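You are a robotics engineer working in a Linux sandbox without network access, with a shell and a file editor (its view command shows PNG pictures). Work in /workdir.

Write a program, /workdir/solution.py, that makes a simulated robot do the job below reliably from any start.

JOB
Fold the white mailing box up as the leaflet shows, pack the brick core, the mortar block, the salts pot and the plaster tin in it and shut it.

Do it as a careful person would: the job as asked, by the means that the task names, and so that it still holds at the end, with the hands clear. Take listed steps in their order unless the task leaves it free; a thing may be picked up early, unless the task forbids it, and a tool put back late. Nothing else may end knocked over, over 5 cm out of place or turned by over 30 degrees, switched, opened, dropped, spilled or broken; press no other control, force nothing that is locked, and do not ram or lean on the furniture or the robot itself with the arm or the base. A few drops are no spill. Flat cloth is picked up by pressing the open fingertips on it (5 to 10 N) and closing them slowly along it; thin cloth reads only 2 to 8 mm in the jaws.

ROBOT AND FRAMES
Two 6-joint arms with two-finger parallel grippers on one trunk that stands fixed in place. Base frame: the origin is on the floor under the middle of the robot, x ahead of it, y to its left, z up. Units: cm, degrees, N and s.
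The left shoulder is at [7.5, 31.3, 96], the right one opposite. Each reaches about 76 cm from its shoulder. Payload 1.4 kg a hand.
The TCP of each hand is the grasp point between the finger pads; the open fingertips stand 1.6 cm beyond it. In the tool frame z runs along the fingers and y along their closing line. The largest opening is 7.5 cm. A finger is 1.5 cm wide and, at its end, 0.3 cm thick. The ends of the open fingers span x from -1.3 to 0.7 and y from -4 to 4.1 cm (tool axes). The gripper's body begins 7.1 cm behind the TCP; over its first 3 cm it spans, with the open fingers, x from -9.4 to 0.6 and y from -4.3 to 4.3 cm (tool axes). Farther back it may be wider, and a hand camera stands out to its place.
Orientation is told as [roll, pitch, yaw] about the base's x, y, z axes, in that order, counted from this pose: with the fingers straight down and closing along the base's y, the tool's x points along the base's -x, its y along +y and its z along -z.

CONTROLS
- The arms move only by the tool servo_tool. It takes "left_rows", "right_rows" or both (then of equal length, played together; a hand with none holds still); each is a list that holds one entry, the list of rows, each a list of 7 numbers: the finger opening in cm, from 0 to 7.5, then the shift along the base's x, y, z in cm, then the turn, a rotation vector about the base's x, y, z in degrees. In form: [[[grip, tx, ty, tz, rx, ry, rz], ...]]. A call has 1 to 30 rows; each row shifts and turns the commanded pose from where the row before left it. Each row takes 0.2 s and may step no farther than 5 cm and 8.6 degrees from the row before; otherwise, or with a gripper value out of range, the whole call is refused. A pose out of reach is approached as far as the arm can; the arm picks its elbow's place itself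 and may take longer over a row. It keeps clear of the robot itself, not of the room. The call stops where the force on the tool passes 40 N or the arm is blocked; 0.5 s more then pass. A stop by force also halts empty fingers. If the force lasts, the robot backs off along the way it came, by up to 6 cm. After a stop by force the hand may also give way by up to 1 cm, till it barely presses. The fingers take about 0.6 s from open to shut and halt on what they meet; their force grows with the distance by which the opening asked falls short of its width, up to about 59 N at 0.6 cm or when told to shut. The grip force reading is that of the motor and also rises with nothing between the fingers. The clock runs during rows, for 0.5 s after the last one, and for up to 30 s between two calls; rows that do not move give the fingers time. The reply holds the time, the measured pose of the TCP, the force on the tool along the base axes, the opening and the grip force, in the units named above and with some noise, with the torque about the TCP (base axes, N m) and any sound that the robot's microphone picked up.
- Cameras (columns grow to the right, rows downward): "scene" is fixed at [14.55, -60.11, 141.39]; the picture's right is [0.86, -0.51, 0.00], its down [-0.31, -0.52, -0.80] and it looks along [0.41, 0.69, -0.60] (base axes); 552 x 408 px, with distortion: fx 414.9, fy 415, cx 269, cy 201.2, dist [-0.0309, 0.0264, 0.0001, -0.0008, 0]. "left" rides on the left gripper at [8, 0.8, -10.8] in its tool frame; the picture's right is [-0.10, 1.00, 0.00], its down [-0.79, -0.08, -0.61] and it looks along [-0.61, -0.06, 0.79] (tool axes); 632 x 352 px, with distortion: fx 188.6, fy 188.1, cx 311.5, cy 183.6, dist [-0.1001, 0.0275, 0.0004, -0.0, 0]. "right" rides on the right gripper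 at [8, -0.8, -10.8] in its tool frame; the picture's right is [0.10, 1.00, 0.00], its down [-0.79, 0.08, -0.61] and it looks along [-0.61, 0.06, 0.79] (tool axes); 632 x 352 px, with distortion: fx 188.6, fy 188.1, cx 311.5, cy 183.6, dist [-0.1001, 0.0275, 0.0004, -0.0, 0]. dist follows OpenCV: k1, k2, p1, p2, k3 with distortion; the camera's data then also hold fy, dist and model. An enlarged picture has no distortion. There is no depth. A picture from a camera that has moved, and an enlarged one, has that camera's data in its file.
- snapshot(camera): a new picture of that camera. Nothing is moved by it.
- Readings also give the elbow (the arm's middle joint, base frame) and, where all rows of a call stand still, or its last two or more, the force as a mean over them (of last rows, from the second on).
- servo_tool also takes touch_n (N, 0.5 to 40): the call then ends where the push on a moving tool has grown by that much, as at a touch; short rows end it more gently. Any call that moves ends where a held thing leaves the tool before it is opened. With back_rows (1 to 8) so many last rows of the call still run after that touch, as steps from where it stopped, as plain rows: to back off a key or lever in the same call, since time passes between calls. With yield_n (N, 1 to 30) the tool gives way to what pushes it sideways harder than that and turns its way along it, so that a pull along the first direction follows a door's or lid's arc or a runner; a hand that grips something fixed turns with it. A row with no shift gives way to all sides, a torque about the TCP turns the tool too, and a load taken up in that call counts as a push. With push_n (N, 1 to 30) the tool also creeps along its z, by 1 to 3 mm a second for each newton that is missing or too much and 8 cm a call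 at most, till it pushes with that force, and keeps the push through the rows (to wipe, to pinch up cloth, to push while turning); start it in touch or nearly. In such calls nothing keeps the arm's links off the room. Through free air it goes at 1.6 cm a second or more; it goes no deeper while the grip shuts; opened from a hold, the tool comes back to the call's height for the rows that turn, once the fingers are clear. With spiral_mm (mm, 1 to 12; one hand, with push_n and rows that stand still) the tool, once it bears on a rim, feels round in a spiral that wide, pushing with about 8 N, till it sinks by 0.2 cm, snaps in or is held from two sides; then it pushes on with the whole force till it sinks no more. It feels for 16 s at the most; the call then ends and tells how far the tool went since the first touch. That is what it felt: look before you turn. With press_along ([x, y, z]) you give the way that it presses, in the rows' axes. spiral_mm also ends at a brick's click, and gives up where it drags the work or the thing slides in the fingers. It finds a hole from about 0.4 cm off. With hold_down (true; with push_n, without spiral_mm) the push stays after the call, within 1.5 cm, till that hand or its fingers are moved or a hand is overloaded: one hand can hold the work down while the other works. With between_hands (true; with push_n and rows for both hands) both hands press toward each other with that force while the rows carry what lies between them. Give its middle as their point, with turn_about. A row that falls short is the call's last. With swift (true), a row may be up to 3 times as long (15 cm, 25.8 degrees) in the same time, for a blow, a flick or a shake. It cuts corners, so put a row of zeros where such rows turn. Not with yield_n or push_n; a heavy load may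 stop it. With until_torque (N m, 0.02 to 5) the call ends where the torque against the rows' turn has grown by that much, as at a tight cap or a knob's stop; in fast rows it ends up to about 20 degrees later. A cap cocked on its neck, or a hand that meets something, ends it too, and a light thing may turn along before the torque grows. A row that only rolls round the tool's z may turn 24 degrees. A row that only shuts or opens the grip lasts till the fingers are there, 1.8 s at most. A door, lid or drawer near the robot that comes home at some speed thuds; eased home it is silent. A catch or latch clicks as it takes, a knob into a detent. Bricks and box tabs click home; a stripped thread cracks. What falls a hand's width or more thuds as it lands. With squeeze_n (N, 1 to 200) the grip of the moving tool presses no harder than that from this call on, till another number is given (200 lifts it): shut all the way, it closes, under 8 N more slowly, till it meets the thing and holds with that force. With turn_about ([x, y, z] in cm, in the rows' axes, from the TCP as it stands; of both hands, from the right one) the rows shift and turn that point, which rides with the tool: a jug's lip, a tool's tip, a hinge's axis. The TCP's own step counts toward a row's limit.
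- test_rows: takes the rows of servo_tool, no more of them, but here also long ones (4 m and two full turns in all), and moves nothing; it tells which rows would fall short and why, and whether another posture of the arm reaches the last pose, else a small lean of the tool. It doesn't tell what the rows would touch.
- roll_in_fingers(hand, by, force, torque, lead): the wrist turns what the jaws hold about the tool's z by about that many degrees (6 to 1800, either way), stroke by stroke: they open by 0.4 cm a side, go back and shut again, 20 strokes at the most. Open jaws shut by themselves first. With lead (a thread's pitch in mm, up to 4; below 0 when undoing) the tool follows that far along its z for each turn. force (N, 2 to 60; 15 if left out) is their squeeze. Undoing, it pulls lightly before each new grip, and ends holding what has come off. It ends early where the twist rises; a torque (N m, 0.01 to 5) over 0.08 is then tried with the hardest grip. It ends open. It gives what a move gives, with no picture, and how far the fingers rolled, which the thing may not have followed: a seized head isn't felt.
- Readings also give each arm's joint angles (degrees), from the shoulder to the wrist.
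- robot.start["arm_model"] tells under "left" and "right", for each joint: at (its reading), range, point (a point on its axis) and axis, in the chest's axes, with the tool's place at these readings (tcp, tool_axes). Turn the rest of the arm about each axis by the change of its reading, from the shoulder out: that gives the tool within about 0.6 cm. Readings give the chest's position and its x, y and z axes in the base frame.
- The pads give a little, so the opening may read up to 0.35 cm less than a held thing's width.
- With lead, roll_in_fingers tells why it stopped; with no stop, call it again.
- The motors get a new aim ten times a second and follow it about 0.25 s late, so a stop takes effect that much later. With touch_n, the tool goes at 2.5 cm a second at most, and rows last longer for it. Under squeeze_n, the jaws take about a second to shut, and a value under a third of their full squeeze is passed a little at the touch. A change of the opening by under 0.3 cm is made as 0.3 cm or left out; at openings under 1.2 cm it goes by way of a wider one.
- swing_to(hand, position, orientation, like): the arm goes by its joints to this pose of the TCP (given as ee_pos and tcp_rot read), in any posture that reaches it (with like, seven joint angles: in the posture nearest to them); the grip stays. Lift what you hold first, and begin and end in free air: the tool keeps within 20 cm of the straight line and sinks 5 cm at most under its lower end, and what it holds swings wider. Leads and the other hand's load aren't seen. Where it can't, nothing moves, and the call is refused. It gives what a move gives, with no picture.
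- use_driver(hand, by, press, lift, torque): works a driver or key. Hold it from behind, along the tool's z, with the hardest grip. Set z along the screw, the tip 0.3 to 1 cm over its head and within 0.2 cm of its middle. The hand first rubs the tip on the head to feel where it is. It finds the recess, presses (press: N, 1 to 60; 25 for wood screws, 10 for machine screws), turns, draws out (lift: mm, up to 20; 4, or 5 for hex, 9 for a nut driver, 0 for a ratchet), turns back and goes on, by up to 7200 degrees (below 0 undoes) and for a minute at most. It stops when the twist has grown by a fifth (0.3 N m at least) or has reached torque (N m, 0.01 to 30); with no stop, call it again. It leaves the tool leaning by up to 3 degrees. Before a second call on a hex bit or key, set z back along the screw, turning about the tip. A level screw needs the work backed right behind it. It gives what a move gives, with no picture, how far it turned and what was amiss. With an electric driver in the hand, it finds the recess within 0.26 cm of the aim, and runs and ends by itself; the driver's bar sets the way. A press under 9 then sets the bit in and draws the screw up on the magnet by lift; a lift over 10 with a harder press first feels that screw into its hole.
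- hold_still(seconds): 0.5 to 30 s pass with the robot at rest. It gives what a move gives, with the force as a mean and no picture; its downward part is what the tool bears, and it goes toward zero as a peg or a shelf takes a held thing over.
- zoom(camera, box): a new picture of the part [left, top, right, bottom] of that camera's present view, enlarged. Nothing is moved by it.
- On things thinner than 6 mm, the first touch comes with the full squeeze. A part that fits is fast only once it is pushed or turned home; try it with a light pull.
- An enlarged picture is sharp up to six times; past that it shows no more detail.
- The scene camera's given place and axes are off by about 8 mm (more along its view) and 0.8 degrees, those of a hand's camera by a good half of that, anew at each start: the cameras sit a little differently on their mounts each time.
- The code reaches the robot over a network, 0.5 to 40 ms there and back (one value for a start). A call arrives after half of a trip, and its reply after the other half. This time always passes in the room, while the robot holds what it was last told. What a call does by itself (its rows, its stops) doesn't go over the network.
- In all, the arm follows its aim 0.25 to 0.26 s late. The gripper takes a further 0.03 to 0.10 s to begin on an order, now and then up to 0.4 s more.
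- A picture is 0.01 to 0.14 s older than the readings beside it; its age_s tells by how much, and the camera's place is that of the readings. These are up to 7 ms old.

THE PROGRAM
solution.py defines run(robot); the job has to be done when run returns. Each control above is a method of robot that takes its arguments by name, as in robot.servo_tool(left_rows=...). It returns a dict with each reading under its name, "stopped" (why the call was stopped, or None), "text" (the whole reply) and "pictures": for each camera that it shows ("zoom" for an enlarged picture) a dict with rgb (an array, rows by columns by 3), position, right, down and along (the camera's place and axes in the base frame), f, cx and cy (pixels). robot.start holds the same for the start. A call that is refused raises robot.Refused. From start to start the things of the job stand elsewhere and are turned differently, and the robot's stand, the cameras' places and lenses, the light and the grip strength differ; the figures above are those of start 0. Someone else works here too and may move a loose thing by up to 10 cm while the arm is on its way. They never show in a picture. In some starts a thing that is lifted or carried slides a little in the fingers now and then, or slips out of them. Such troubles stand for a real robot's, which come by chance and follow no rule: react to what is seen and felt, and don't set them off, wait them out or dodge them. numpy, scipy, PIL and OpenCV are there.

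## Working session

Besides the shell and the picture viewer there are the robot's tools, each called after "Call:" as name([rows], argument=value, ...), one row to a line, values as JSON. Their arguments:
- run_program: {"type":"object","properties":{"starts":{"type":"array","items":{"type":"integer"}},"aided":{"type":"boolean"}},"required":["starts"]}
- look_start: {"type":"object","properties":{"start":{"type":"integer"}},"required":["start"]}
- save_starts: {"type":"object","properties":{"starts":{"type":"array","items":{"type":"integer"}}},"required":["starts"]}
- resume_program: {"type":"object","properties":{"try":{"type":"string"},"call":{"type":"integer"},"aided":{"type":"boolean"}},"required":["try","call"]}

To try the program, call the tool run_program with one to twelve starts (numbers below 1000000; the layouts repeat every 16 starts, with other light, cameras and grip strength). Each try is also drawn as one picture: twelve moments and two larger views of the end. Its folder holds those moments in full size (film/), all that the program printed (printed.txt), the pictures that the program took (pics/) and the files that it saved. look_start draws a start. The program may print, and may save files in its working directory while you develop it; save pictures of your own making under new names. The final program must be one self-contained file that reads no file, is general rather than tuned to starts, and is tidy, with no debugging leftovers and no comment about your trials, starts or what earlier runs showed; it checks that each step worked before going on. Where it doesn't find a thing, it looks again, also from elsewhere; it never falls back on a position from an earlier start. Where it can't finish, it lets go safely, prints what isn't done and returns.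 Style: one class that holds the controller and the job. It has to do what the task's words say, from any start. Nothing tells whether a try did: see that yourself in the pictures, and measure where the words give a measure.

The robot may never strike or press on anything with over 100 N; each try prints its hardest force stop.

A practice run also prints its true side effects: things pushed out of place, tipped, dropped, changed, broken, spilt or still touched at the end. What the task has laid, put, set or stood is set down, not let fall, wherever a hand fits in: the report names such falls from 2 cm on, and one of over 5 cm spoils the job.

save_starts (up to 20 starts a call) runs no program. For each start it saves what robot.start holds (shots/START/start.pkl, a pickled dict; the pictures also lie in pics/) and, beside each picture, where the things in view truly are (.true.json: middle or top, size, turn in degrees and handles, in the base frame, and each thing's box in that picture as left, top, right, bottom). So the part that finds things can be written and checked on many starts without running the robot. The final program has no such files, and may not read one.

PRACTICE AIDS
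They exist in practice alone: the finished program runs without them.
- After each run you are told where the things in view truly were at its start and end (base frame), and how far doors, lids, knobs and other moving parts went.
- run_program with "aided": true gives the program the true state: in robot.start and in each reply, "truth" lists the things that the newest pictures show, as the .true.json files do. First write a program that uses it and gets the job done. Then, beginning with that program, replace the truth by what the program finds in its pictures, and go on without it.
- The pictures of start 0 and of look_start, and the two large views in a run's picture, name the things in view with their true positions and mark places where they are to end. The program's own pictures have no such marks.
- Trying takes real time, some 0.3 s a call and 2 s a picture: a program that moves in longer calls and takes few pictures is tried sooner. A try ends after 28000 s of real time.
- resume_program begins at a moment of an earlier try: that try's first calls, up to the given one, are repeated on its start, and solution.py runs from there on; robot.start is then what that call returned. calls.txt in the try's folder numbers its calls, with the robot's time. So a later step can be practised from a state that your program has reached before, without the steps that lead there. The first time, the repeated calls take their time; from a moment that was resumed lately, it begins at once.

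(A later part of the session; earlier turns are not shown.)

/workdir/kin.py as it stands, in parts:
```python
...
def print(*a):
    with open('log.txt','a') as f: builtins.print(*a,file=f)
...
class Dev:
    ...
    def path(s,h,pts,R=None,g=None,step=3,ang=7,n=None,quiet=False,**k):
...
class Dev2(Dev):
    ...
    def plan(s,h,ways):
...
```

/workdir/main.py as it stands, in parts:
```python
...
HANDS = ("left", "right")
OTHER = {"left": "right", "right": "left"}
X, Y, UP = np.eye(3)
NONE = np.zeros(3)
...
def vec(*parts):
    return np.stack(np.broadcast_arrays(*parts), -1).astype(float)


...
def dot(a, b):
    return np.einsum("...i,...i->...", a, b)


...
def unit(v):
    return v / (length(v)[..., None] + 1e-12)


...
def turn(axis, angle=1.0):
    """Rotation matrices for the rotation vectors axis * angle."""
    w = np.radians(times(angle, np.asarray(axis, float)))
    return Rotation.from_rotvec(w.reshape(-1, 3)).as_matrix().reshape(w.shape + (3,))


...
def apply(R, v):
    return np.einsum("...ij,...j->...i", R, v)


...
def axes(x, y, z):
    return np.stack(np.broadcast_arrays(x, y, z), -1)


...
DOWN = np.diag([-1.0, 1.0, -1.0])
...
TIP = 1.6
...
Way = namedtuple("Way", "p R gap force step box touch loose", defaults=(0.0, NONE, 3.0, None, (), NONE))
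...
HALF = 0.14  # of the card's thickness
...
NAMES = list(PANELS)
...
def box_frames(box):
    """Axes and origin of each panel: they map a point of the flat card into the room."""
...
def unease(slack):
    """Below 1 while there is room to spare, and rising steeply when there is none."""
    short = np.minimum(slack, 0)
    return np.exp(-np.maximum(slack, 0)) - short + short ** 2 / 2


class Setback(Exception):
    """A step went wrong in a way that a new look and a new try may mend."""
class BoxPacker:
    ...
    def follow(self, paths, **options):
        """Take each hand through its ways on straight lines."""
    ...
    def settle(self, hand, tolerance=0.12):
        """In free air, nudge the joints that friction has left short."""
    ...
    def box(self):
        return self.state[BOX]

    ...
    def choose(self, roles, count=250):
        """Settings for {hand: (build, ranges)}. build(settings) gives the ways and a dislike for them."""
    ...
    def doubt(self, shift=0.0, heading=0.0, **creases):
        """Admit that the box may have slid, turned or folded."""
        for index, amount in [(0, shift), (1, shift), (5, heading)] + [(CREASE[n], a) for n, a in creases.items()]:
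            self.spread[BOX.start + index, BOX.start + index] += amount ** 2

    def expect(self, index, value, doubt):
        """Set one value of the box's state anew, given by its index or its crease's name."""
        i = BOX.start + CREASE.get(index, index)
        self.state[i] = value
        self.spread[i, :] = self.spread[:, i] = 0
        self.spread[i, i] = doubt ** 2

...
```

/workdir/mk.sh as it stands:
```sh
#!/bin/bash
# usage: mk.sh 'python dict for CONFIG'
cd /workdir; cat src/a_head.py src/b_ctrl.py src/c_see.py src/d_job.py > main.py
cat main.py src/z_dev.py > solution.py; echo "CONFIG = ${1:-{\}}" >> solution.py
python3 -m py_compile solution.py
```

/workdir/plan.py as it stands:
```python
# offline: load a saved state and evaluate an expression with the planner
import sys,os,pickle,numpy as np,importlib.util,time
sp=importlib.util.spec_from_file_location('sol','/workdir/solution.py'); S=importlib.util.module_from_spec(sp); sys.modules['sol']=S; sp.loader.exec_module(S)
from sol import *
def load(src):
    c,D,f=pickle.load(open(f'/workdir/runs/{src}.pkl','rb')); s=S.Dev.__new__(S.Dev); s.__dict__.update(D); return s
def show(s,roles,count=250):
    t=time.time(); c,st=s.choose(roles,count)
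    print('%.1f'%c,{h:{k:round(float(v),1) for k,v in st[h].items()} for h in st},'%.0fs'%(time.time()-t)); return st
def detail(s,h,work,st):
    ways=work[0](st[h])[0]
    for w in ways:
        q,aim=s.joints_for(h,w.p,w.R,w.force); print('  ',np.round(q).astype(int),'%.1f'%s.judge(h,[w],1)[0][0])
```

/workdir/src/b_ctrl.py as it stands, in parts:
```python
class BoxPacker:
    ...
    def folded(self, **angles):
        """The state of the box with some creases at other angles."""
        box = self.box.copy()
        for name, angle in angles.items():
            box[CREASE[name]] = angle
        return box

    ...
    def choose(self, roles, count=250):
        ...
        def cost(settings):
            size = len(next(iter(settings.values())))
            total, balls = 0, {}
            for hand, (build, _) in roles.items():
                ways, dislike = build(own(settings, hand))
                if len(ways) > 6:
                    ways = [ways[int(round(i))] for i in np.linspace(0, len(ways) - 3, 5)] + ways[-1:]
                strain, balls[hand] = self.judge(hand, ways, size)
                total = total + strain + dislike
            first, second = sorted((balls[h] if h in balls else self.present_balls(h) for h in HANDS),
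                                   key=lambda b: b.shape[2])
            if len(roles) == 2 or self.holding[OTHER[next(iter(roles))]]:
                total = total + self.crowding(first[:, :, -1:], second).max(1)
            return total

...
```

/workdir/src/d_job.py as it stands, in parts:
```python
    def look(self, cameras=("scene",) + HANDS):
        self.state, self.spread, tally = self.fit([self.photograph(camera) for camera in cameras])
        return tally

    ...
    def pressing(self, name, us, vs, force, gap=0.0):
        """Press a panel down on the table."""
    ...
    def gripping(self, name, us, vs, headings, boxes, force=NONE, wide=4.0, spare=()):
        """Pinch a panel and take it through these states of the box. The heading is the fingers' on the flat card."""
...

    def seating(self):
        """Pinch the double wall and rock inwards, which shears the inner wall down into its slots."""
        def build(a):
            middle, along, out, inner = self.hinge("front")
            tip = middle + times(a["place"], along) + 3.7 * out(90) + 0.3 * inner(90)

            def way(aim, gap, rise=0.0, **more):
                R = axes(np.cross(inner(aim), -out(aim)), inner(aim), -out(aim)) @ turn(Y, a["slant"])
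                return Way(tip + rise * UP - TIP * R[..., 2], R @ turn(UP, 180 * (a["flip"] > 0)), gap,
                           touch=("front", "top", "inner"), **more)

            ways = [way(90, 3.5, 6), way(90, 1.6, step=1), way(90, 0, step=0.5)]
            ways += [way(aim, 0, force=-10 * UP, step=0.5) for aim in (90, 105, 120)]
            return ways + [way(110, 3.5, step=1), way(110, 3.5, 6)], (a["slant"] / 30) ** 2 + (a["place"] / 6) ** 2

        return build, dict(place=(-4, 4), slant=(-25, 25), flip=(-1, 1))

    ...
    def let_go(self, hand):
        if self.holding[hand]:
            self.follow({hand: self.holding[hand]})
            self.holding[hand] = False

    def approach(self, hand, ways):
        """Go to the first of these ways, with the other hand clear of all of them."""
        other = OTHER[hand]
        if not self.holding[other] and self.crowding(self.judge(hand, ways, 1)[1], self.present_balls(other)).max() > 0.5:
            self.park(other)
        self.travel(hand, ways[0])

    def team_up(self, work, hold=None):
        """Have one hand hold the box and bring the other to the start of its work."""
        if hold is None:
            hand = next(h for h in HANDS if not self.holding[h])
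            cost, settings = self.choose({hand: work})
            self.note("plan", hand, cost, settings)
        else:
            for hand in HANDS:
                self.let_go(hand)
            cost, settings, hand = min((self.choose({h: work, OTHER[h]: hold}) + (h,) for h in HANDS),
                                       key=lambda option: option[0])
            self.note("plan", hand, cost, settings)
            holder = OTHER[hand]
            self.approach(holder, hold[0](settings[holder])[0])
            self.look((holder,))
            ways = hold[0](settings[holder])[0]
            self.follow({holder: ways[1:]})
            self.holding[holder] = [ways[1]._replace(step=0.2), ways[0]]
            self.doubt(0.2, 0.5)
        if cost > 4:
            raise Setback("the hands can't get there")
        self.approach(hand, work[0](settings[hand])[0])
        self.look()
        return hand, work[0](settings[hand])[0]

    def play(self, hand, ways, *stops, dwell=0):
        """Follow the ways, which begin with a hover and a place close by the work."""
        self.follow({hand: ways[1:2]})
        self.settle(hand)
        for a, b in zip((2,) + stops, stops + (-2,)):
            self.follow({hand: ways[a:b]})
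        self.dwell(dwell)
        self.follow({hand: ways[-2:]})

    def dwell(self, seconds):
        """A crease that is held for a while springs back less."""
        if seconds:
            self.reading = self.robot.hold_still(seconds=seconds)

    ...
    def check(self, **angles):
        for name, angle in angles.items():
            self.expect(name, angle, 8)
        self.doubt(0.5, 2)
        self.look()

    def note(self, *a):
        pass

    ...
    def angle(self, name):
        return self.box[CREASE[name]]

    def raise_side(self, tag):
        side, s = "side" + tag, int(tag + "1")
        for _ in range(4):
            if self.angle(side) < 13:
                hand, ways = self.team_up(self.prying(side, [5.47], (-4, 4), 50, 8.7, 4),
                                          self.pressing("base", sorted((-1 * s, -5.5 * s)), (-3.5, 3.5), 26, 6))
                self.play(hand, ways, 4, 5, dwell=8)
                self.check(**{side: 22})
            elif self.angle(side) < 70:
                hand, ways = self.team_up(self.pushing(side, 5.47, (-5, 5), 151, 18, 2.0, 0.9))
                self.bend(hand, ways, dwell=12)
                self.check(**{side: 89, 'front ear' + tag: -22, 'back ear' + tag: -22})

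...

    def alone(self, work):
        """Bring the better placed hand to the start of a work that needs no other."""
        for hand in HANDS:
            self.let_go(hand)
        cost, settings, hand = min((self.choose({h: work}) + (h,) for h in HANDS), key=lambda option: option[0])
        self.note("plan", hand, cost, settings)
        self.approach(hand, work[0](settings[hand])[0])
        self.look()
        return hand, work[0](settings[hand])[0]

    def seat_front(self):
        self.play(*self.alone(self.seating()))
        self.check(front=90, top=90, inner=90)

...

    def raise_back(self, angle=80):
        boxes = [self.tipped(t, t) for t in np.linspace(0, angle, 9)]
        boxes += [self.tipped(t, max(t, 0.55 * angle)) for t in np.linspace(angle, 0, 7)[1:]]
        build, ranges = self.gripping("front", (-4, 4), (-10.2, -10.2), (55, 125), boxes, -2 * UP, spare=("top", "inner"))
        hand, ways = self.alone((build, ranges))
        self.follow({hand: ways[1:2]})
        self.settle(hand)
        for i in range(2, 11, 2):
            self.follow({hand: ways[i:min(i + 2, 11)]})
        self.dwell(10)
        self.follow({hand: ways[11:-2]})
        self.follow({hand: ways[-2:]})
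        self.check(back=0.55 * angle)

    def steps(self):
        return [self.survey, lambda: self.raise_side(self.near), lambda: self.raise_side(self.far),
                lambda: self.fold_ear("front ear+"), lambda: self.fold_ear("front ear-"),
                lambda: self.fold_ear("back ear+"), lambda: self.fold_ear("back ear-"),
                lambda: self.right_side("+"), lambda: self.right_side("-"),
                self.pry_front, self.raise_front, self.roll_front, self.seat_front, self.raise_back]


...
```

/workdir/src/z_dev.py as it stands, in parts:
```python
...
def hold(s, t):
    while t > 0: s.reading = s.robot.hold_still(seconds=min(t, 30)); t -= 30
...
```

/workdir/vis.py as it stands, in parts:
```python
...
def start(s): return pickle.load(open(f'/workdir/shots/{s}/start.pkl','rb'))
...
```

```bash
cd /workdir; python3 - <<'E'
b=open('src/b_ctrl.py').read()
b=b.replace('''                if len(ways) > 6:
                    ways = [ways[int(round(i))] for i in np.linspace(0, len(ways) - 3, 5)] + ways[-1:]
''','''                if len(ways) > 12:
                    ways = [ways[int(round(i))] for i in np.linspace(0, len(ways) - 3, 11)] + ways[-1:]
''')
open('src/b_ctrl.py','w').write(b)
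d=open('src/d_job.py').read()
d=d.replace("def raise_back(self, angle=80)","def raise_back(self, angle=75)")
d=d.replace("for t in np.linspace(angle, 0, 7)[1:]]","for t in np.linspace(angle, 0, 5)[1:]]")
d=d.replace('''    def steps(self):''','''    def fold_wing(self, tag, angle=150):
        name, s = "wing" + tag, int(tag + "1")
        first = self.angle(name)
        works = []
        for back in (self.angle("back"), 65, 85):
            boxes = [self.box, self.folded(back=back)]
            boxes += [self.folded(back=back, **{name: t}) for t in [*np.linspace(first, angle, 7)[1:], 120, 92]]
            works.append(self.gripping(name, sorted((13.0 * s, 13.7 * s)), (23.6, 23.6), (-90 - 15 * s - 25, -90 - 15 * s + 25), boxes, spare=("flap", "lid")))
        return works

    def steps(self):''')
open('src/d_job.py','w').write(d)
E
./mk.sh "{'resume':'045_start12/state13','until':14,'cheat':True}"; cat > /tmp/p.py <<'E'
import sys; sys.path.insert(0,'/workdir')
from plan import *
s=load('045_start12/state13'); s.expect('back',41,1)
for tag in '+-':
  for w in s.fold_wing(tag):
    for h in ('right','left'): st=show(s,{h:w})
  detail(s,'left',w,st)
E
python3 /tmp/p.py
```

```text
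513.8 {'right': {'u': 13.1, 'v': 23.6, 'heading': -90.9, 'flip': 1.0}} 1s
3.8 {'left': {'u': 13.7, 'v': 23.6, 'heading': -90.0, 'flip': -0.1}} 1s
360.6 {'right': {'u': 13.0, 'v': 23.6, 'heading': -80.0, 'flip': 0.4}} 1s
3.3 {'left': {'u': 13.7, 'v': 23.6, 'heading': -87.9, 'flip': -0.3}} 1s
360.6 {'right': {'u': 13.0, 'v': 23.6, 'heading': -80.0, 'flip': 0.0}} 1s
7.4 {'left': {'u': 13.0, 'v': 23.6, 'heading': -80.0, 'flip': -0.8}} 1s
   [ 15  25 106  28 -45 -22] 0.0
   [  9  33 107  13 -43 -31] 0.7
   [  9  33 107  13 -43 -31] 0.7
   [-19  55  37  76   3 -43] 0.8
   [-20  59  29  77   0 -20] 0.5
   [-23  60  27  78  -4   2] 0.6
   [-25  57  33  76  -8  25] 0.7
   [-26  52  42  75 -11  49] 2.1
   [-27  47  51  75 -12  73] 3.3
   [-27  43  58  76 -12  99] 7.3
   [-27  48  49  75 -12  68] 3.2
   [-26  54  39  75 -10  41] 1.1
   [-26  54  39  75 -10  41] 1.1
   [-24  59  11  97 -10  43] 7.3
228.1 {'right': {'u': -13.0, 'v': 23.6, 'heading': -74.5, 'flip': -0.2}} 1s
7.9 {'left': {'u': -13.5, 'v': 23.6, 'heading': -52.4, 'flip': 0.8}} 1s
122.8 {'right': {'u': -13.0, 'v': 23.6, 'heading': -66.0, 'flip': 0.5}} 1s
8.9 {'left': {'u': -13.7, 'v': 23.6, 'heading': -56.1, 'flip': 0.1}} 1s
96.1 {'right': {'u': -13.0, 'v': 23.6, 'heading': -50.0, 'flip': -0.5}} 1s
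9.0 {'left': {'u': -13.0, 'v': 23.6, 'heading': -85.8, 'flip': 0.8}} 1s
   [-13 -69 169  43 -35 129] 9.0
   [-35 -42 179  -4 -21 110] 8.9
   [-35 -42 179  -4 -21 110] 8.9
   [-59  10 108  54   4  97] 0.2
   [-59  19  97  59   4  72] 0.2
   [-56  27  85  65   3  50] 0.2
   [-52  33  75  70   1  29] 0.2
   [-47  37  68  73  -1   9] 0.2
   [-42  38  68  73  -2 -11] 2.6
   [-37  35  73  70  -4 -31] 4.4
   [-43  38  67  73  -2  -7] 1.7
   [-49  36  70  72   0  15] 0.2
   [-49  36  70  72   0  15] 0.1
   [-49  38  52  88   0  15] 1.3
```

Call:
resume_program(try="045_start12", call=426, aided=true)

```text
start 12: the program ran to its end; ended at 656 s after 21 calls; force stops 0; side effects: none; picture: runs/046_start12/film.png
truly, at the start (base frame, cm): white mailing box middle [44.7, -0.7, 74.1], turned 23.0 degrees; brick core middle [41.2, 47.7, 75.4], turned -167.0 degrees; white mailing box inside top [44.7, -0.5, 74.3], turned 23.0 degrees; mortar block middle [61.8, 45.7, 75.4], turned 29.0 degrees; salts pot middle [58.8, -26.2, 75.5], turned 160.0 degrees; plaster tin middle [33.2, -27.1, 75.3], turned -158.0 degrees; white mailing box left side middle [32.8, -5.7, 74.1], turned to 0.0 degrees (shut 90.0, open 0.0); white mailing box left front ear middle [36.8, -15.1, 74.1], turned to -0.0 degrees (shut 90.0, open 0.0); white mailing box left back ear middle [28.9, 3.8, 74.1], turned to 0.0 degrees (shut 90.0, open 0.0); white mailing box front wall middle [48.8, -10.3, 74.1], turned to -0.0 degrees (shut 90.0, open 0.0); white mailing box wall top middle [50.0, -13.1, 74.1], turned to -0.0 degrees (shut 90.0, open 0.0); white mailing box left lid wing middle [25.9, 13.8, 74.1], turned to 0.0 degrees (shut 90.0, open 0.0); white mailing box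 lid middle [36.9, 18.1, 74.1], turned to 0.0 degrees (shut 90.0, open 0.0); white mailing box inner wall middle [51.1, -15.9, 74.1], turned to -0.0 degrees (shut 90.0, open 0.0); white mailing box lid flap middle [33.2, 26.8, 74.1], turned to 0.0 degrees (shut 90.0, open 0.0); white mailing box back wall middle [40.7, 9.0, 74.1], turned to -0.0 degrees (shut 90.0, open 0.0)
truly, at the end (base frame, cm): white mailing box middle [44.8, -0.3, 74.1], turned 21.0 degrees; brick core middle [41.2, 47.7, 75.4], turned -167.0 degrees; white mailing box inside top [44.7, -0.2, 74.3], turned 21.0 degrees; mortar block middle [61.8, 45.7, 75.4], turned 29.0 degrees; salts pot middle [58.8, -26.2, 75.5], turned 160.0 degrees; plaster tin middle [33.2, -27.1, 75.3], turned -158.0 degrees; white mailing box wall top middle [47.4, -7.2, 79.6], turned to 90.6 degrees (shut 90.0, open 0.0); white mailing box front wall middle [47.5, -7.5, 76.9], turned to 89.5 degrees (shut 90.0, open 0.0); white mailing box inner wall middle [47.3, -6.9, 76.9], turned to 88.6 degrees (shut 90.0, open 0.0); white mailing box left side middle [35.4, -3.9, 76.9], turned to 91.4 degrees (shut 90.0, open 0.0); white mailing box left back ear middle [35.5, 4.1, 76.8], turned to 87.8 degrees (shut 90.0, open 0.0); white mailing box right side middle [54.3, 3.3, 76.9], turned to 89.5 degrees (shut 90.0, open 0.0); white mailing box back wall middle [41.2, 9.0, 75.6], turned to 30.6 degrees (shut 90.0, open 0.0); white mailing box right back ear middle [49.0, 9.0, 76.9], turned to 90.6 degrees (shut 90.0, open 0.0); white mailing box lid middle [38.2, 17.1, 80.5], turned to -0.8 degrees (shut 90.0, open 0.0); white mailing box left lid wing middle [27.0, 13.1, 80.7], turned to 0.4 degrees (shut 90.0, open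 0.0)
truly, parts that move: white mailing box left side turns from 90 (shut) to 0 (open) degrees: 0 at the start, 0 to 91.4 on the way, 91.4 at the end; white mailing box left front ear turns from 90 (shut) to 0 (open) degrees: -0 at the start, -0 to -0 on the way, -0 at the end; white mailing box left back ear turns from 90 (shut) to 0 (open) degrees: 0 at the start, 0 to 89.1 on the way, 87.8 at the end; white mailing box front wall turns from 90 (shut) to 0 (open) degrees: -0 at the start, -0 to 90.5 on the way, 89.5 at the end; white mailing box wall top turns from 90 (shut) to 0 (open) degrees: -0 at the start, -0 to 92.4 on the way, 90.6 at the end; white mailing box left lid wing turns from 90 (shut) to 0 (open) degrees: 0 at the start, 0 to 0.4 on the way, 0.4 at the end; white mailing box lid turns from 90 (shut) to 0 (open) degrees: 0 at the start, -0.8 to 2.5 on the way, -0.8 at the end; white mailing box inner wall turns from 90 (shut) to 0 (open) degrees: -0 at the start, -0 to 111.2 on the way, 88.6 at the end
```

```bash
cd /workdir; cat runs/046_start12/log.txt | cut -c1-220 | tail -50
```

```text
== 13 raise_back call 426
  plan left 0.5
 c431 look 1098/1236 44.6 -0.3 21.0 front=90 inner=88 be-=88 fe-=90 s-=91 be+=92 fe+=90 s+=89 top=91 at=44.3,-0.1,21/0 | OFF front=93(90) inner=91(88)
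 c432 l z1.6 0.2 0.3 -1.0 F -1.6 1.0 3.2 g 4.16 | 
 c437 l z3.8 -0.2 0.7 -1.2 F -1.0 0.7 1.2 | back=6 at=44.2,-0.1,20/6
 c438 l z8.4 -0.1 0.4 -1.0 F -1.1 1.5 1.3 | back=22 lid=2 at=44.0,0.7,20/25
 c439 l z12.1 -0.0 0.2 -0.8 F -2.5 5.6 3.4 | back=42 at=43.6,2.2,21/44
 c440 l z14.3 -0.1 0.0 -0.7 F -2.5 6.0 0.2 | back=63 lid=0 at=42.9,4.2,21/63
 c441 l z14.9 0.0 -0.1 -0.6 F -1.5 3.5 -2.0 | back=73 at=42.6,5.3,21/73
 c442 held 0.1 -0.0 -0.6 
 c443 l z2.0 0.0 0.4 -0.6 F -1.5 1.3 2.8 | back=31 at=44.8,-0.3,21/1
 c444 l | at=44.8,-0.3,21/0
 c447 look 940/1146 45.0 -0.2 21.1  | OFF top=94(91)
== end call 447 back=31 front=90 inner=89 be-=88 fe-=90 s-=91 lid=-1 be+=91 fe+=90 s+=90 top=91 at=44.8,-0.3,21/0
```

```bash
cd /workdir
python3 - <<'E'
d=open('src/d_job.py').read()
i=d.index('    def fold_wing'); j=d.index('    def steps')
d=d[:i]+'''    def twist(self, hand, ways, peak, dwell):
        self.follow({hand: ways[1:2]})
        self.settle(hand)
        for i in range(2, peak + 1):
            self.follow({hand: ways[i:i + 1]})
        self.dwell(dwell)
        self.follow({hand: ways[peak + 1:-2]})
        self.follow({hand: ways[-2:]})

    def fold_wing(self, tag, angle=155, back=70):
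        name, s = "wing" + tag, int(tag + "1")
        boxes = [self.box, self.folded(back=back)]
        boxes += [self.folded(back=back, **{name: t}) for t in [*np.linspace(self.angle(name), angle, 6)[1:], 120, 92]]
        work = self.gripping(name, sorted((13.2 * s, 13.7 * s)), (23.6, 23.6), (-115 - 15 * s, -65 - 15 * s), boxes,
                             spare=("flap", "lid"))
        self.twist(*self.team_up(work, self.pressing("base", (-6, 6), (-4.5, -1), 15, 6)), 8, 12)
        self.check(**{name: 90, "back": 0.55 * back})

    def fold_flap(self, angle=115, back=35):
        boxes = [self.box, self.folded(back=back)]
        boxes += [self.folded(back=back, flap=t) for t in [*np.linspace(self.angle("flap"), angle, 6)[1:], 90, 70]]
        work = self.gripping("flap", (-5, 5), (29.8, 29.8), (-125, -55), boxes)
        self.twist(*self.team_up(work, self.pressing("base", (-6, 6), (-4.5, -1), 15, 6)), 8, 10)
        self.check(flap=65, back=back)

'''+d[j:]
d=d.replace("self.seat_front, self.raise_back]","self.seat_front, self.raise_back,\n                lambda: self.fold_wing(self.far), lambda: self.fold_wing(self.near), self.fold_flap]")
d=d.replace("        if cost > 4:\n","        if cost > 12:\n")
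open('src/d_job.py','w').write(d)
E
./mk.sh "{'resume':'046_start12/state14','until':17,'cheat':True}"
```

```text
(no output)
```

Call:
resume_program(try="046_start12", call=447, aided=true)

```text
start 12: the program ran to its end; ended at 722 s after 31 calls; force stops 0; side effects: lab box is still touched; picture: runs/047_start12/film.png
truly, at the start (base frame, cm): white mailing box middle [44.7, -0.7, 74.1], turned 23.0 degrees; brick core middle [41.2, 47.7, 75.4], turned -167.0 degrees; white mailing box inside top [44.7, -0.5, 74.3], turned 23.0 degrees; mortar block middle [61.8, 45.7, 75.4], turned 29.0 degrees; salts pot middle [58.8, -26.2, 75.5], turned 160.0 degrees; plaster tin middle [33.2, -27.1, 75.3], turned -158.0 degrees; white mailing box left side middle [32.8, -5.7, 74.1], turned to 0.0 degrees (shut 90.0, open 0.0); white mailing box left front ear middle [36.8, -15.1, 74.1], turned to -0.0 degrees (shut 90.0, open 0.0); white mailing box left back ear middle [28.9, 3.8, 74.1], turned to 0.0 degrees (shut 90.0, open 0.0); white mailing box front wall middle [48.8, -10.3, 74.1], turned to -0.0 degrees (shut 90.0, open 0.0); white mailing box wall top middle [50.0, -13.1, 74.1], turned to -0.0 degrees (shut 90.0, open 0.0); white mailing box left lid wing middle [25.9, 13.8, 74.1], turned to 0.0 degrees (shut 90.0, open 0.0); white mailing box lid middle [36.9, 18.1, 74.1], turned to 0.0 degrees (shut 90.0, open 0.0); white mailing box inner wall middle [51.1, -15.9, 74.1], turned to -0.0 degrees (shut 90.0, open 0.0); white mailing box lid flap middle [33.2, 26.8, 74.1], turned to 0.0 degrees (shut 90.0, open 0.0); white mailing box back wall middle [40.7, 9.0, 74.1], turned to -0.0 degrees (shut 90.0, open 0.0)
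truly, at the end (base frame, cm): white mailing box middle [44.8, -0.3, 74.1], turned 21.0 degrees; brick core middle [41.2, 47.7, 75.4], turned -167.0 degrees; white mailing box inside top [44.8, -0.2, 74.3], turned 21.0 degrees; mortar block middle [61.8, 45.7, 75.4], turned 29.0 degrees; salts pot middle [58.8, -26.2, 75.5], turned 160.0 degrees; plaster tin middle [33.2, -27.1, 75.3], turned -158.0 degrees; white mailing box inner wall middle [47.3, -6.8, 76.9], turned to 88.7 degrees (shut 90.0, open 0.0); white mailing box front wall middle [47.5, -7.5, 76.9], turned to 89.5 degrees (shut 90.0, open 0.0); white mailing box wall top middle [47.4, -7.2, 79.6], turned to 90.6 degrees (shut 90.0, open 0.0); white mailing box left side middle [35.4, -3.9, 76.9], turned to 91.4 degrees (shut 90.0, open 0.0); white mailing box right side middle [54.3, 3.3, 76.9], turned to 89.5 degrees (shut 90.0, open 0.0); white mailing box left back ear middle [35.5, 4.1, 76.8], turned to 88.5 degrees (shut 90.0, open 0.0); white mailing box right back ear middle [49.0, 9.0, 76.9], turned to 90.6 degrees (shut 90.0, open 0.0); white mailing box back wall middle [41.3, 9.2, 75.3], turned to 25.4 degrees (shut 90.0, open 0.0); white mailing box lid flap middle [35.0, 25.8, 83.0], turned to -6.2 degrees (shut 90.0, open 0.0); white mailing box lid middle [38.1, 17.6, 79.4], turned to -1.5 degrees (shut 90.0, open 0.0)
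truly, parts that move: white mailing box left side turns from 90 (shut) to 0 (open) degrees: 0 at the start, 0 to 91.4 on the way, 91.4 at the end; white mailing box left front ear turns from 90 (shut) to 0 (open) degrees: -0 at the start, -0 to -0 on the way, -0 at the end; white mailing box left back ear turns from 90 (shut) to 0 (open) degrees: 0 at the start, 0 to 89.1 on the way, 88.5 at the end; white mailing box front wall turns from 90 (shut) to 0 (open) degrees: -0 at the start, -0 to 90.4 on the way, 89.5 at the end; white mailing box wall top turns from 90 (shut) to 0 (open) degrees: -0 at the start, -0 to 92.4 on the way, 90.6 at the end; white mailing box left lid wing turns from 90 (shut) to 0 (open) degrees: 0 at the start, 0 to 0.4 on the way, 0.4 at the end; white mailing box lid turns from 90 (shut) to 0 (open) degrees: 0 at the start, -1.5 to 9.6 on the way, -1.5 at the end; white mailing box inner wall turns from 90 (shut) to 0 (open) degrees: -0 at the start, -0 to 89 on the way, 88.7 at the end
```

```bash
cd /workdir; cat runs/047_start12/log.txt | cut -c1-220 | tail -70
```

```text
== 14 <lambda> call 447
  plan left 4.4 {left:{u:13.5 v:23.6 heading:-93.1 flip:-0.4} right:{u:0.1 v:-1.7 heading:114.8 lean:-23.0 tip:0.0}}
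 c451 r z0.2 -0.3 -0.4 0.3 F -1.0 0.0 -14.3 g 5.91 | back=31 front=90 inner=89 be-=88 fe-=90 s-=91 be+=91 fe+=90 s+=90 top=91 at=44.8,-0.3,21/0
 c456 l z7.6 0.2 -0.2 -0.4 F -3.3 3.1 0.5 g 3.81 | 
 c461 l z7.7 0.5 -0.3 -0.2 F -2.9 2.9 0.5 | 
 c462 l z14.5 0.5 0.2 -0.6 F -1.6 1.4 3.8 | back=66 lid=5
 c463 l z15.2 0.6 0.1 -0.6 F -1.8 2.2 4.6 | back=64 lid=7 w+=29
 c464 l z15.6 0.4 0.1 -0.6 F -1.1 1.6 3.5 | back=62 lid=10 w+=60
 c465 l z15.9 0.1 -0.1 -0.5 F -0.4 1.2 2.1 | lid=8 w+=91
 c466 l z15.7 -0.1 -0.0 -0.5 F 0.4 0.6 1.2 | w+=122
 c467 l z15.2 -0.2 0.4 -0.5 F 1.0 -0.0 0.6 | flap=-17 w+=151
 c468 held -0.3 0.3 -0.5 
 c469 l z15.8 0.1 -0.0 -0.5 F -1.0 1.5 3.8 | flap=-6 w+=92
 c470 l | back=25 lid=-2
 c473 look 694/841 45.2 0.0 21.7  | OFF flap=-1(-6)
== 15 <lambda> call 473
  plan left 34.5 {left:{u:-13.3 v:23.6 heading:-92.3 flip:0.1} right:{u:0.1 v:-2.6 heading:92.3 lean:-6.5 tip:0.0}}
 c478 r z0.0 -0.5 -0.1 0.2 F -0.9 -0.1 -14.7 g 5.94 | 
elf.team_up(work, self.pressing("base", (-6, 6), (-4.5, -1), 15, 6)), 8, 12)
                ~~~~~~~~~~~~^^^^^^^^^^^^^^^^^^^^^^^^^^^^^^^^^^^^^^^^^^^^^^^^^^^^^^^^^
  File "solution.py", line 1007, in team_up
    raise Setback("the hands can't get there")
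<run_path>.Setback: the hands can't get there

== end call 478 back=25 front=90 inner=89 be-=88 fe-=90 s-=91 lid=-2 flap=-6 be+=91 fe+=90 w+=91 s+=90 top=91 at=44.8,-0.3,21/0
```

```bash
cd /workdir; python3 - <<'E'
d=open('src/d_job.py').read()
i=d.index('    def fold_wing'); j=d.index('    def steps')
d=d[:i]+'''    def winging(self, tag, angle=155, back=85):
        name, s = "wing" + tag, int(tag + "1")
        boxes = [self.box, self.folded(back=back, lid=0)]
        boxes += [self.folded(back=back, lid=0, **{name: t}) for t in [*np.linspace(self.angle(name), angle, 6)[1:], 120, 92]]
        boxes += [self.folded(back=50, lid=0, **{name: 92})]
        return self.gripping(name, sorted((13.2 * s, 13.7 * s)), (23.6, 23.6), (-115 - 15 * s, -65 - 15 * s), boxes,
                             spare=("flap", "lid"))

    def fold_wing(self, tag):
        self.twist(*self.team_up(self.winging(tag), self.pressing("base", (-6, 6), (-4.5, -1), 15, 6)), 8, 12)
        self.check(**{"wing" + tag: 90, "back": 48})

    def flapping(self, angle=115, back=40):
        boxes = [self.box, self.folded(back=back)]
        boxes += [self.folded(back=back, flap=t) for t in [*np.linspace(self.angle("flap"), angle, 6)[1:], 90, 70]]
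        return self.gripping("flap", (-5, 5), (29.8, 29.8), (-125, -55), boxes)

    def fold_flap(self):
        self.twist(*self.team_up(self.flapping(), self.pressing("base", (-6, 6), (-4.5, -1), 15, 6)), 8, 10)
        self.check(flap=65, back=40)

'''+d[j:]
open('src/d_job.py','w').write(d)
E
./mk.sh "{}"; cat > /tmp/p.py <<'E'
import sys; sys.path.insert(0,'/workdir')
from plan import *
s=load('046_start12/state14'); s.things={}; s.leaflet=200
s.holding={h:False for h in HANDS}
def best(w): return min((s.choose({h:w},120)[0],h[0]) for h in HANDS)
for yaw in (-30,0,25,50):
  for x in (38,43,48):
    row=[]
    for y in (-10,0):
        s.box[[0,1,5]]=x,y,yaw
        for n in ('wing+','wing-','flap'): s.expect(n,0,1)
        s.expect('back',33,1); a=best(s.winging('+')); s.expect('wing+',90,1); s.expect('back',48,1); b=best(s.winging('-')); s.expect('wing-',90,1); c=best(s.flapping())
        row.append(' '.join('%5.1f%s'%k for k in (a,b,c)))
    print(yaw,x,' | '.join(row),flush=True)
E
time python3 /tmp/p.py
```

```text
-30 38  93.7l  67.7l   0.2l | 132.6l  64.6l   0.3l
-30 43 134.0l  82.4l   0.2l | 162.9l  56.8l   0.3l
-30 48 200.2l  83.3l   0.4l | 232.8l  52.7l   0.5l
0 38  18.6l   9.1l   2.6l |   7.5l  29.1l   0.3l
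0 43  33.9l  24.5l   1.8l |  18.0l  67.3l   0.2l
0 48  63.5l  37.9l   1.6l |  34.5l  78.1l   0.2l
25 38   4.9l   6.4l  21.6r |   3.6l   4.7l   7.9l
25 43   8.0l   4.3l  24.5r |   5.0l   3.6l   7.0l
25 48  21.6l   5.7l  22.3r |  10.6l   3.7l   9.4l
50 38   3.6l  13.6l  13.7r |   3.6l  12.8l  17.0l
50 43   4.7l  13.7l  11.5r |   3.6l  12.7l  15.3r
50 48   7.0l  12.6l   4.7r |   4.4l   5.9l   9.9r
real	1m11.221s
user	1m8.540s
sys	0m2.540s
```

```bash
cd /workdir
python3 - <<'E'
d=open('src/d_job.py').read()
d=d.replace('''    def seating(self):''','''    def stroking(self, name, us, vs, boxes, forces):
        """Keep the shut fingertips on the outside of a panel through these states; forces are in the panel's axes."""
        frames = [[part[NAMES.index(name)] for part in box_frames(box)] for box in boxes]

        def build(a):
            ways, dislike = [], 0
            for t, (card, origin), box, force in zip(np.linspace(0, 1, len(boxes)), frames, boxes, forces):
                tilt = vec((1 - t) * a["first x"] + t * a["last x"], (1 - t) * a["first y"] + t * a["last y"], 0)
                R = turn(tilt) @ turn(UP, a["heading"] + t * a["spin"]) @ DOWN
                facing = card[:, 2] @ R
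                tip = origin + apply(card, vec(a["u"], a["v"], -HALF - np.abs(facing) @ (0.65, 0.3, 0)))
                ways.append(Way(tip - TIP * R[..., 2], R, 0, card @ force, step=1, box=box, touch=(name,)))
                flat = np.minimum(facing[..., 2] - 0.3, 0.7 * (facing[..., 0] + facing[..., 2]))
                dislike = np.maximum(dislike, unease(8 * flat) + dot(tilt, tilt) / 90 ** 2)
            first, last = (ways[i]._replace(p=ways[i].p - frames[i][0][:, 2], force=NONE) for i in (0, -1))
            ends = [way._replace(p=way.p - 4 * unit(way.R[..., 2] + frames[i][0][:, 2]), step=2)
                    for i, way in ((0, first), (-1, last))]
            return [ends[0], first, ways[0]._replace(force=NONE)] + ways + [last, ends[1]], dislike

        tilts = {when + axis: (-65, 65) for when in ("first ", "last ") for axis in "xy"}
        return build, dict(u=us, v=vs, heading=(-180, 180), spin=(-60, 60), **tilts)

    def seating(self):''')
i=d.index('    def winging'); j=d.index('    def steps')
d=d[:i]+'''    def winging(self, tag, back, angle=152):
        name, s = "wing" + tag, int(tag + "1")
        boxes = [self.box, self.folded(back=back, lid=0)]
        boxes += [self.folded(back=back, lid=0, **{name: t}) for t in [*np.linspace(self.angle(name), angle, 6)[1:], 120, 92]]
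        boxes += [self.folded(back=45, lid=0, **{name: 92})]
        return self.gripping(name, sorted((13.2 * s, 13.7 * s)), (23.6, 23.6), (-115 - 15 * s, -65 - 15 * s), boxes,
                             spare=("flap", "lid"))

    def fold_wing(self, tag):
        works = [self.winging(tag, back) for back in (45, 65, 85)]
        self.twist(*self.team_up(works, self.pressing("base", (-6, 6), (-4.5, -1), 15, 6)), 8, 12)
        self.check(**{"wing" + tag: 90, "back": 42})

    def flapping(self, back, angle=105):
        shares = np.linspace(0, 1, 7)
        backs, flaps = (np.interp(shares, (0, 1), (self.angle(n), last)) for n, last in (("back", back), ("flap", angle)))
        boxes = [self.folded(back=b, flap=t) for b, t in [*zip(backs, flaps), (back, 80), (45, 62)]]
        return self.gripping("flap", (-5, 5), (29.8, 29.8), (-125, -55), boxes)

    def fold_flap(self):
        works = [self.flapping(back) for back in (15, 30, 45)]
        self.twist(*self.team_up(works, self.pressing("base", (-6, 6), (-4.5, -1), 15, 6)), 8, 10)
        self.check(flap=60, back=42)

    def tucking(self):
        back, lid, flap = (self.angle(n) for n in ("back", "lid", "flap"))
        stages = [(back, lid, flap, 1), (back / 2 + 45, lid, 78, 3.5), (90, lid, 82, 4), (90, 15, 85, 4), (90, 30, 90, 4),
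                  (90, 43, 98, 4.5), (90, 55, 108, 5), (90, 66, 116, 5.5), (90, 73, 114, 5.5)]
        boxes = [self.folded(back=b, lid=t, flap=f) for b, t, f, _ in stages]
        forces = [(push * 0.3 * (f < 95) * Y + push * UP) for _, _, f, push in stages]
        return self.stroking("flap", (-5, 5), (30.6, 30.6), boxes, forces), self.stroking(
            "lid", (-6, 6), (17.5, 17.5), boxes[4:], [vec(0, drag, push) for drag, push in ((0, 2), (0, 3), (1, 4), (2, 4), (2, 5))])

'''+d[j:]
i=d.index('    def team_up'); j=d.index('    def play')
d=d[:i]+'''    def team_up(self, works, hold=None, keep=False):
        """Pick the best hand and work, have the other hand hold the box, and go to the work's start."""
        works = works if isinstance(works, list) else [works]
        for hand in () if keep else HANDS:
            self.let_go(hand)
        options = [self.choose({hand: work, **({OTHER[hand]: hold} if hold else {})}) + (hand, work[0])
                   for work in works for hand in HANDS if not self.holding[hand]]
        cost, settings, hand, build = min(options, key=lambda option: option[0])
        self.note("plan", hand, cost, settings)
        if cost > 12:
            raise Setback("the hands can't get there")
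        if hold:
            holder = OTHER[hand]
            self.approach(holder, hold[0](settings[holder])[0])
            self.look((holder,))
            ways = hold[0](settings[holder])[0]
            self.follow({holder: ways[1:]})
            self.holding[holder] = [ways[1]._replace(step=0.2), ways[0]]
            self.doubt(0.2, 0.5)
        self.approach(hand, build(settings[hand])[0])
        self.look()
        return hand, build(settings[hand])[0]

'''+d[j:]
i=d.index('    def alone'); j=d.index('    def seat_front')
d=d[:i]+d[j:]
d=d.replace("self.alone(","self.team_up(").replace("151, 18, 2.0, 0.9))","151, 18, 2.0, 0.9), keep=True)")
open('src/d_job.py','w').write(d)
E
./mk.sh "{}"; cat > /tmp/p.py <<'E'
import sys; sys.path.insert(0,'/workdir')
from plan import *
s=load('046_start12/state14'); s.things={}; s.leaflet=200
s.holding={h:False for h in HANDS}
def best(ws,hs=HANDS,n=100): return min((s.choose({h:w},n)[0],h[0]+str(i)) for h in hs for i,w in enumerate(ws))
for yaw in eval(sys.argv[1]):
  for x in (39,44):
    for y in (-12,-4,4):
        s.box[[0,1,5]]=x,y,yaw
        for n in ('wing+','wing-','flap'): s.expect(n,0,1)
        s.expect('back',35,1); a=best([s.winging('+',b) for b in (45,65,85)]); s.expect('wing+',90,1); s.expect('back',42,1); b=best([s.winging('-',b) for b in (45,65,85)]); s.expect('wing-',90,1); c=best([s.flapping(b) for b in (15,30,45)])
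        s.expect('flap',60,1); A,B=s.tucking()
        print(yaw,x,y,' '.join('%5.1f%s'%k for k in (a,b,c,best([A],['right'],300),best([B],['left']),best([A],['left'],300),best([B],['right']))),flush=True)
E
(OMP_NUM_THREADS=1 python3 /tmp/p.py "(10,30)" > /tmp/o1 &  OMP_NUM_THREADS=1 python3 /tmp/p.py "(55,85)" > /tmp/o2; wait); cat /tmp/o1 /tmp/o2
```

```text
10 39 -12   3.3l1   5.0l1   0.3l0   1.4r0   0.2l0  16.5l0   0.1r0
10 39 -4   3.4l1  10.2l0   0.1l0   4.2r0   0.1l0   9.6l0   0.2r0
10 39 4   3.9l2  36.0l0   0.1l1  10.1r0   0.1l0   3.6l0   0.7r0
10 44 -12   3.4l0   4.2l0   0.2l0   1.0r0   0.1l0  16.5l0   0.1r0
10 44 -4   4.1l1   9.1l1   0.1l0   3.3r0   0.1l0  10.0l0   0.2r0
10 44 4   7.0l2  36.3l0   0.1l0   8.7r0   0.1l0   3.7l0   0.6r0
30 39 -12   3.3l1  11.0l1   3.2l0   1.3r0   0.1l0  23.4l0   0.1r0
30 39 -4   3.3l2   6.6l2   0.9l0   3.6r0   0.1l0  15.5l0   0.2r0
30 39 4   3.3l2   6.5l2   0.3l1   6.7r0   0.1l0   9.5l0   0.5r0
30 44 -12   3.3l1   5.9l1   2.7l0   0.9r0   0.1l0  26.2l0   0.1r0
30 44 -4   3.3l1   5.6l2   0.5l0   1.8r0   0.1l0  17.0l0   0.2r0
30 44 4   3.3l1   7.3l0   0.2l0   4.6r0   0.1l0  10.5l0   0.3r0
55 39 -12   4.6l1  13.5l0   2.7l0   2.6r0   0.2l0  19.7l0   0.1r0
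55 39 -4   3.5l2  13.5l0   1.8l0   3.7r0   0.1l0  15.4l0   0.1r0
55 39 4   3.3l2  12.7l2   1.9l1   6.1r0   0.1l0  11.9l0   0.3r0
55 44 -12   3.3l1  13.2r0   3.1l0   1.1r0   0.1l0  24.8l0   0.1r0
55 44 -4   3.3l1  13.5l0   2.7l0   2.1r0   0.1l0  22.1l0   0.1r0
55 44 4   3.3l2  12.7l1   2.3l1   3.3r0   0.1l0  16.6l0   0.2r0
85 39 -12  13.6r1   6.5r1   3.2r2   4.5r0   0.3l0   8.1l0   0.1r0
85 39 -4  16.5r2  14.1l2  12.8r2   5.0r0   0.2l0   8.1l0   0.1r0
85 39 4  13.0l0  13.6l1   5.6l2   6.2r0   0.1l0   5.7l0   0.2r0
85 44 -12  13.5r2   6.4r0   1.5r1   7.0r0   0.2l0  10.4l0   0.1r0
85 44 -4  14.2r2  13.9l1  12.8r2   7.0r0   0.1l0   9.7l0   0.1r0
85 44 4   7.7l0  13.6l1   4.5l1   6.4r0   0.1l0   9.5l0   0.1r0
```

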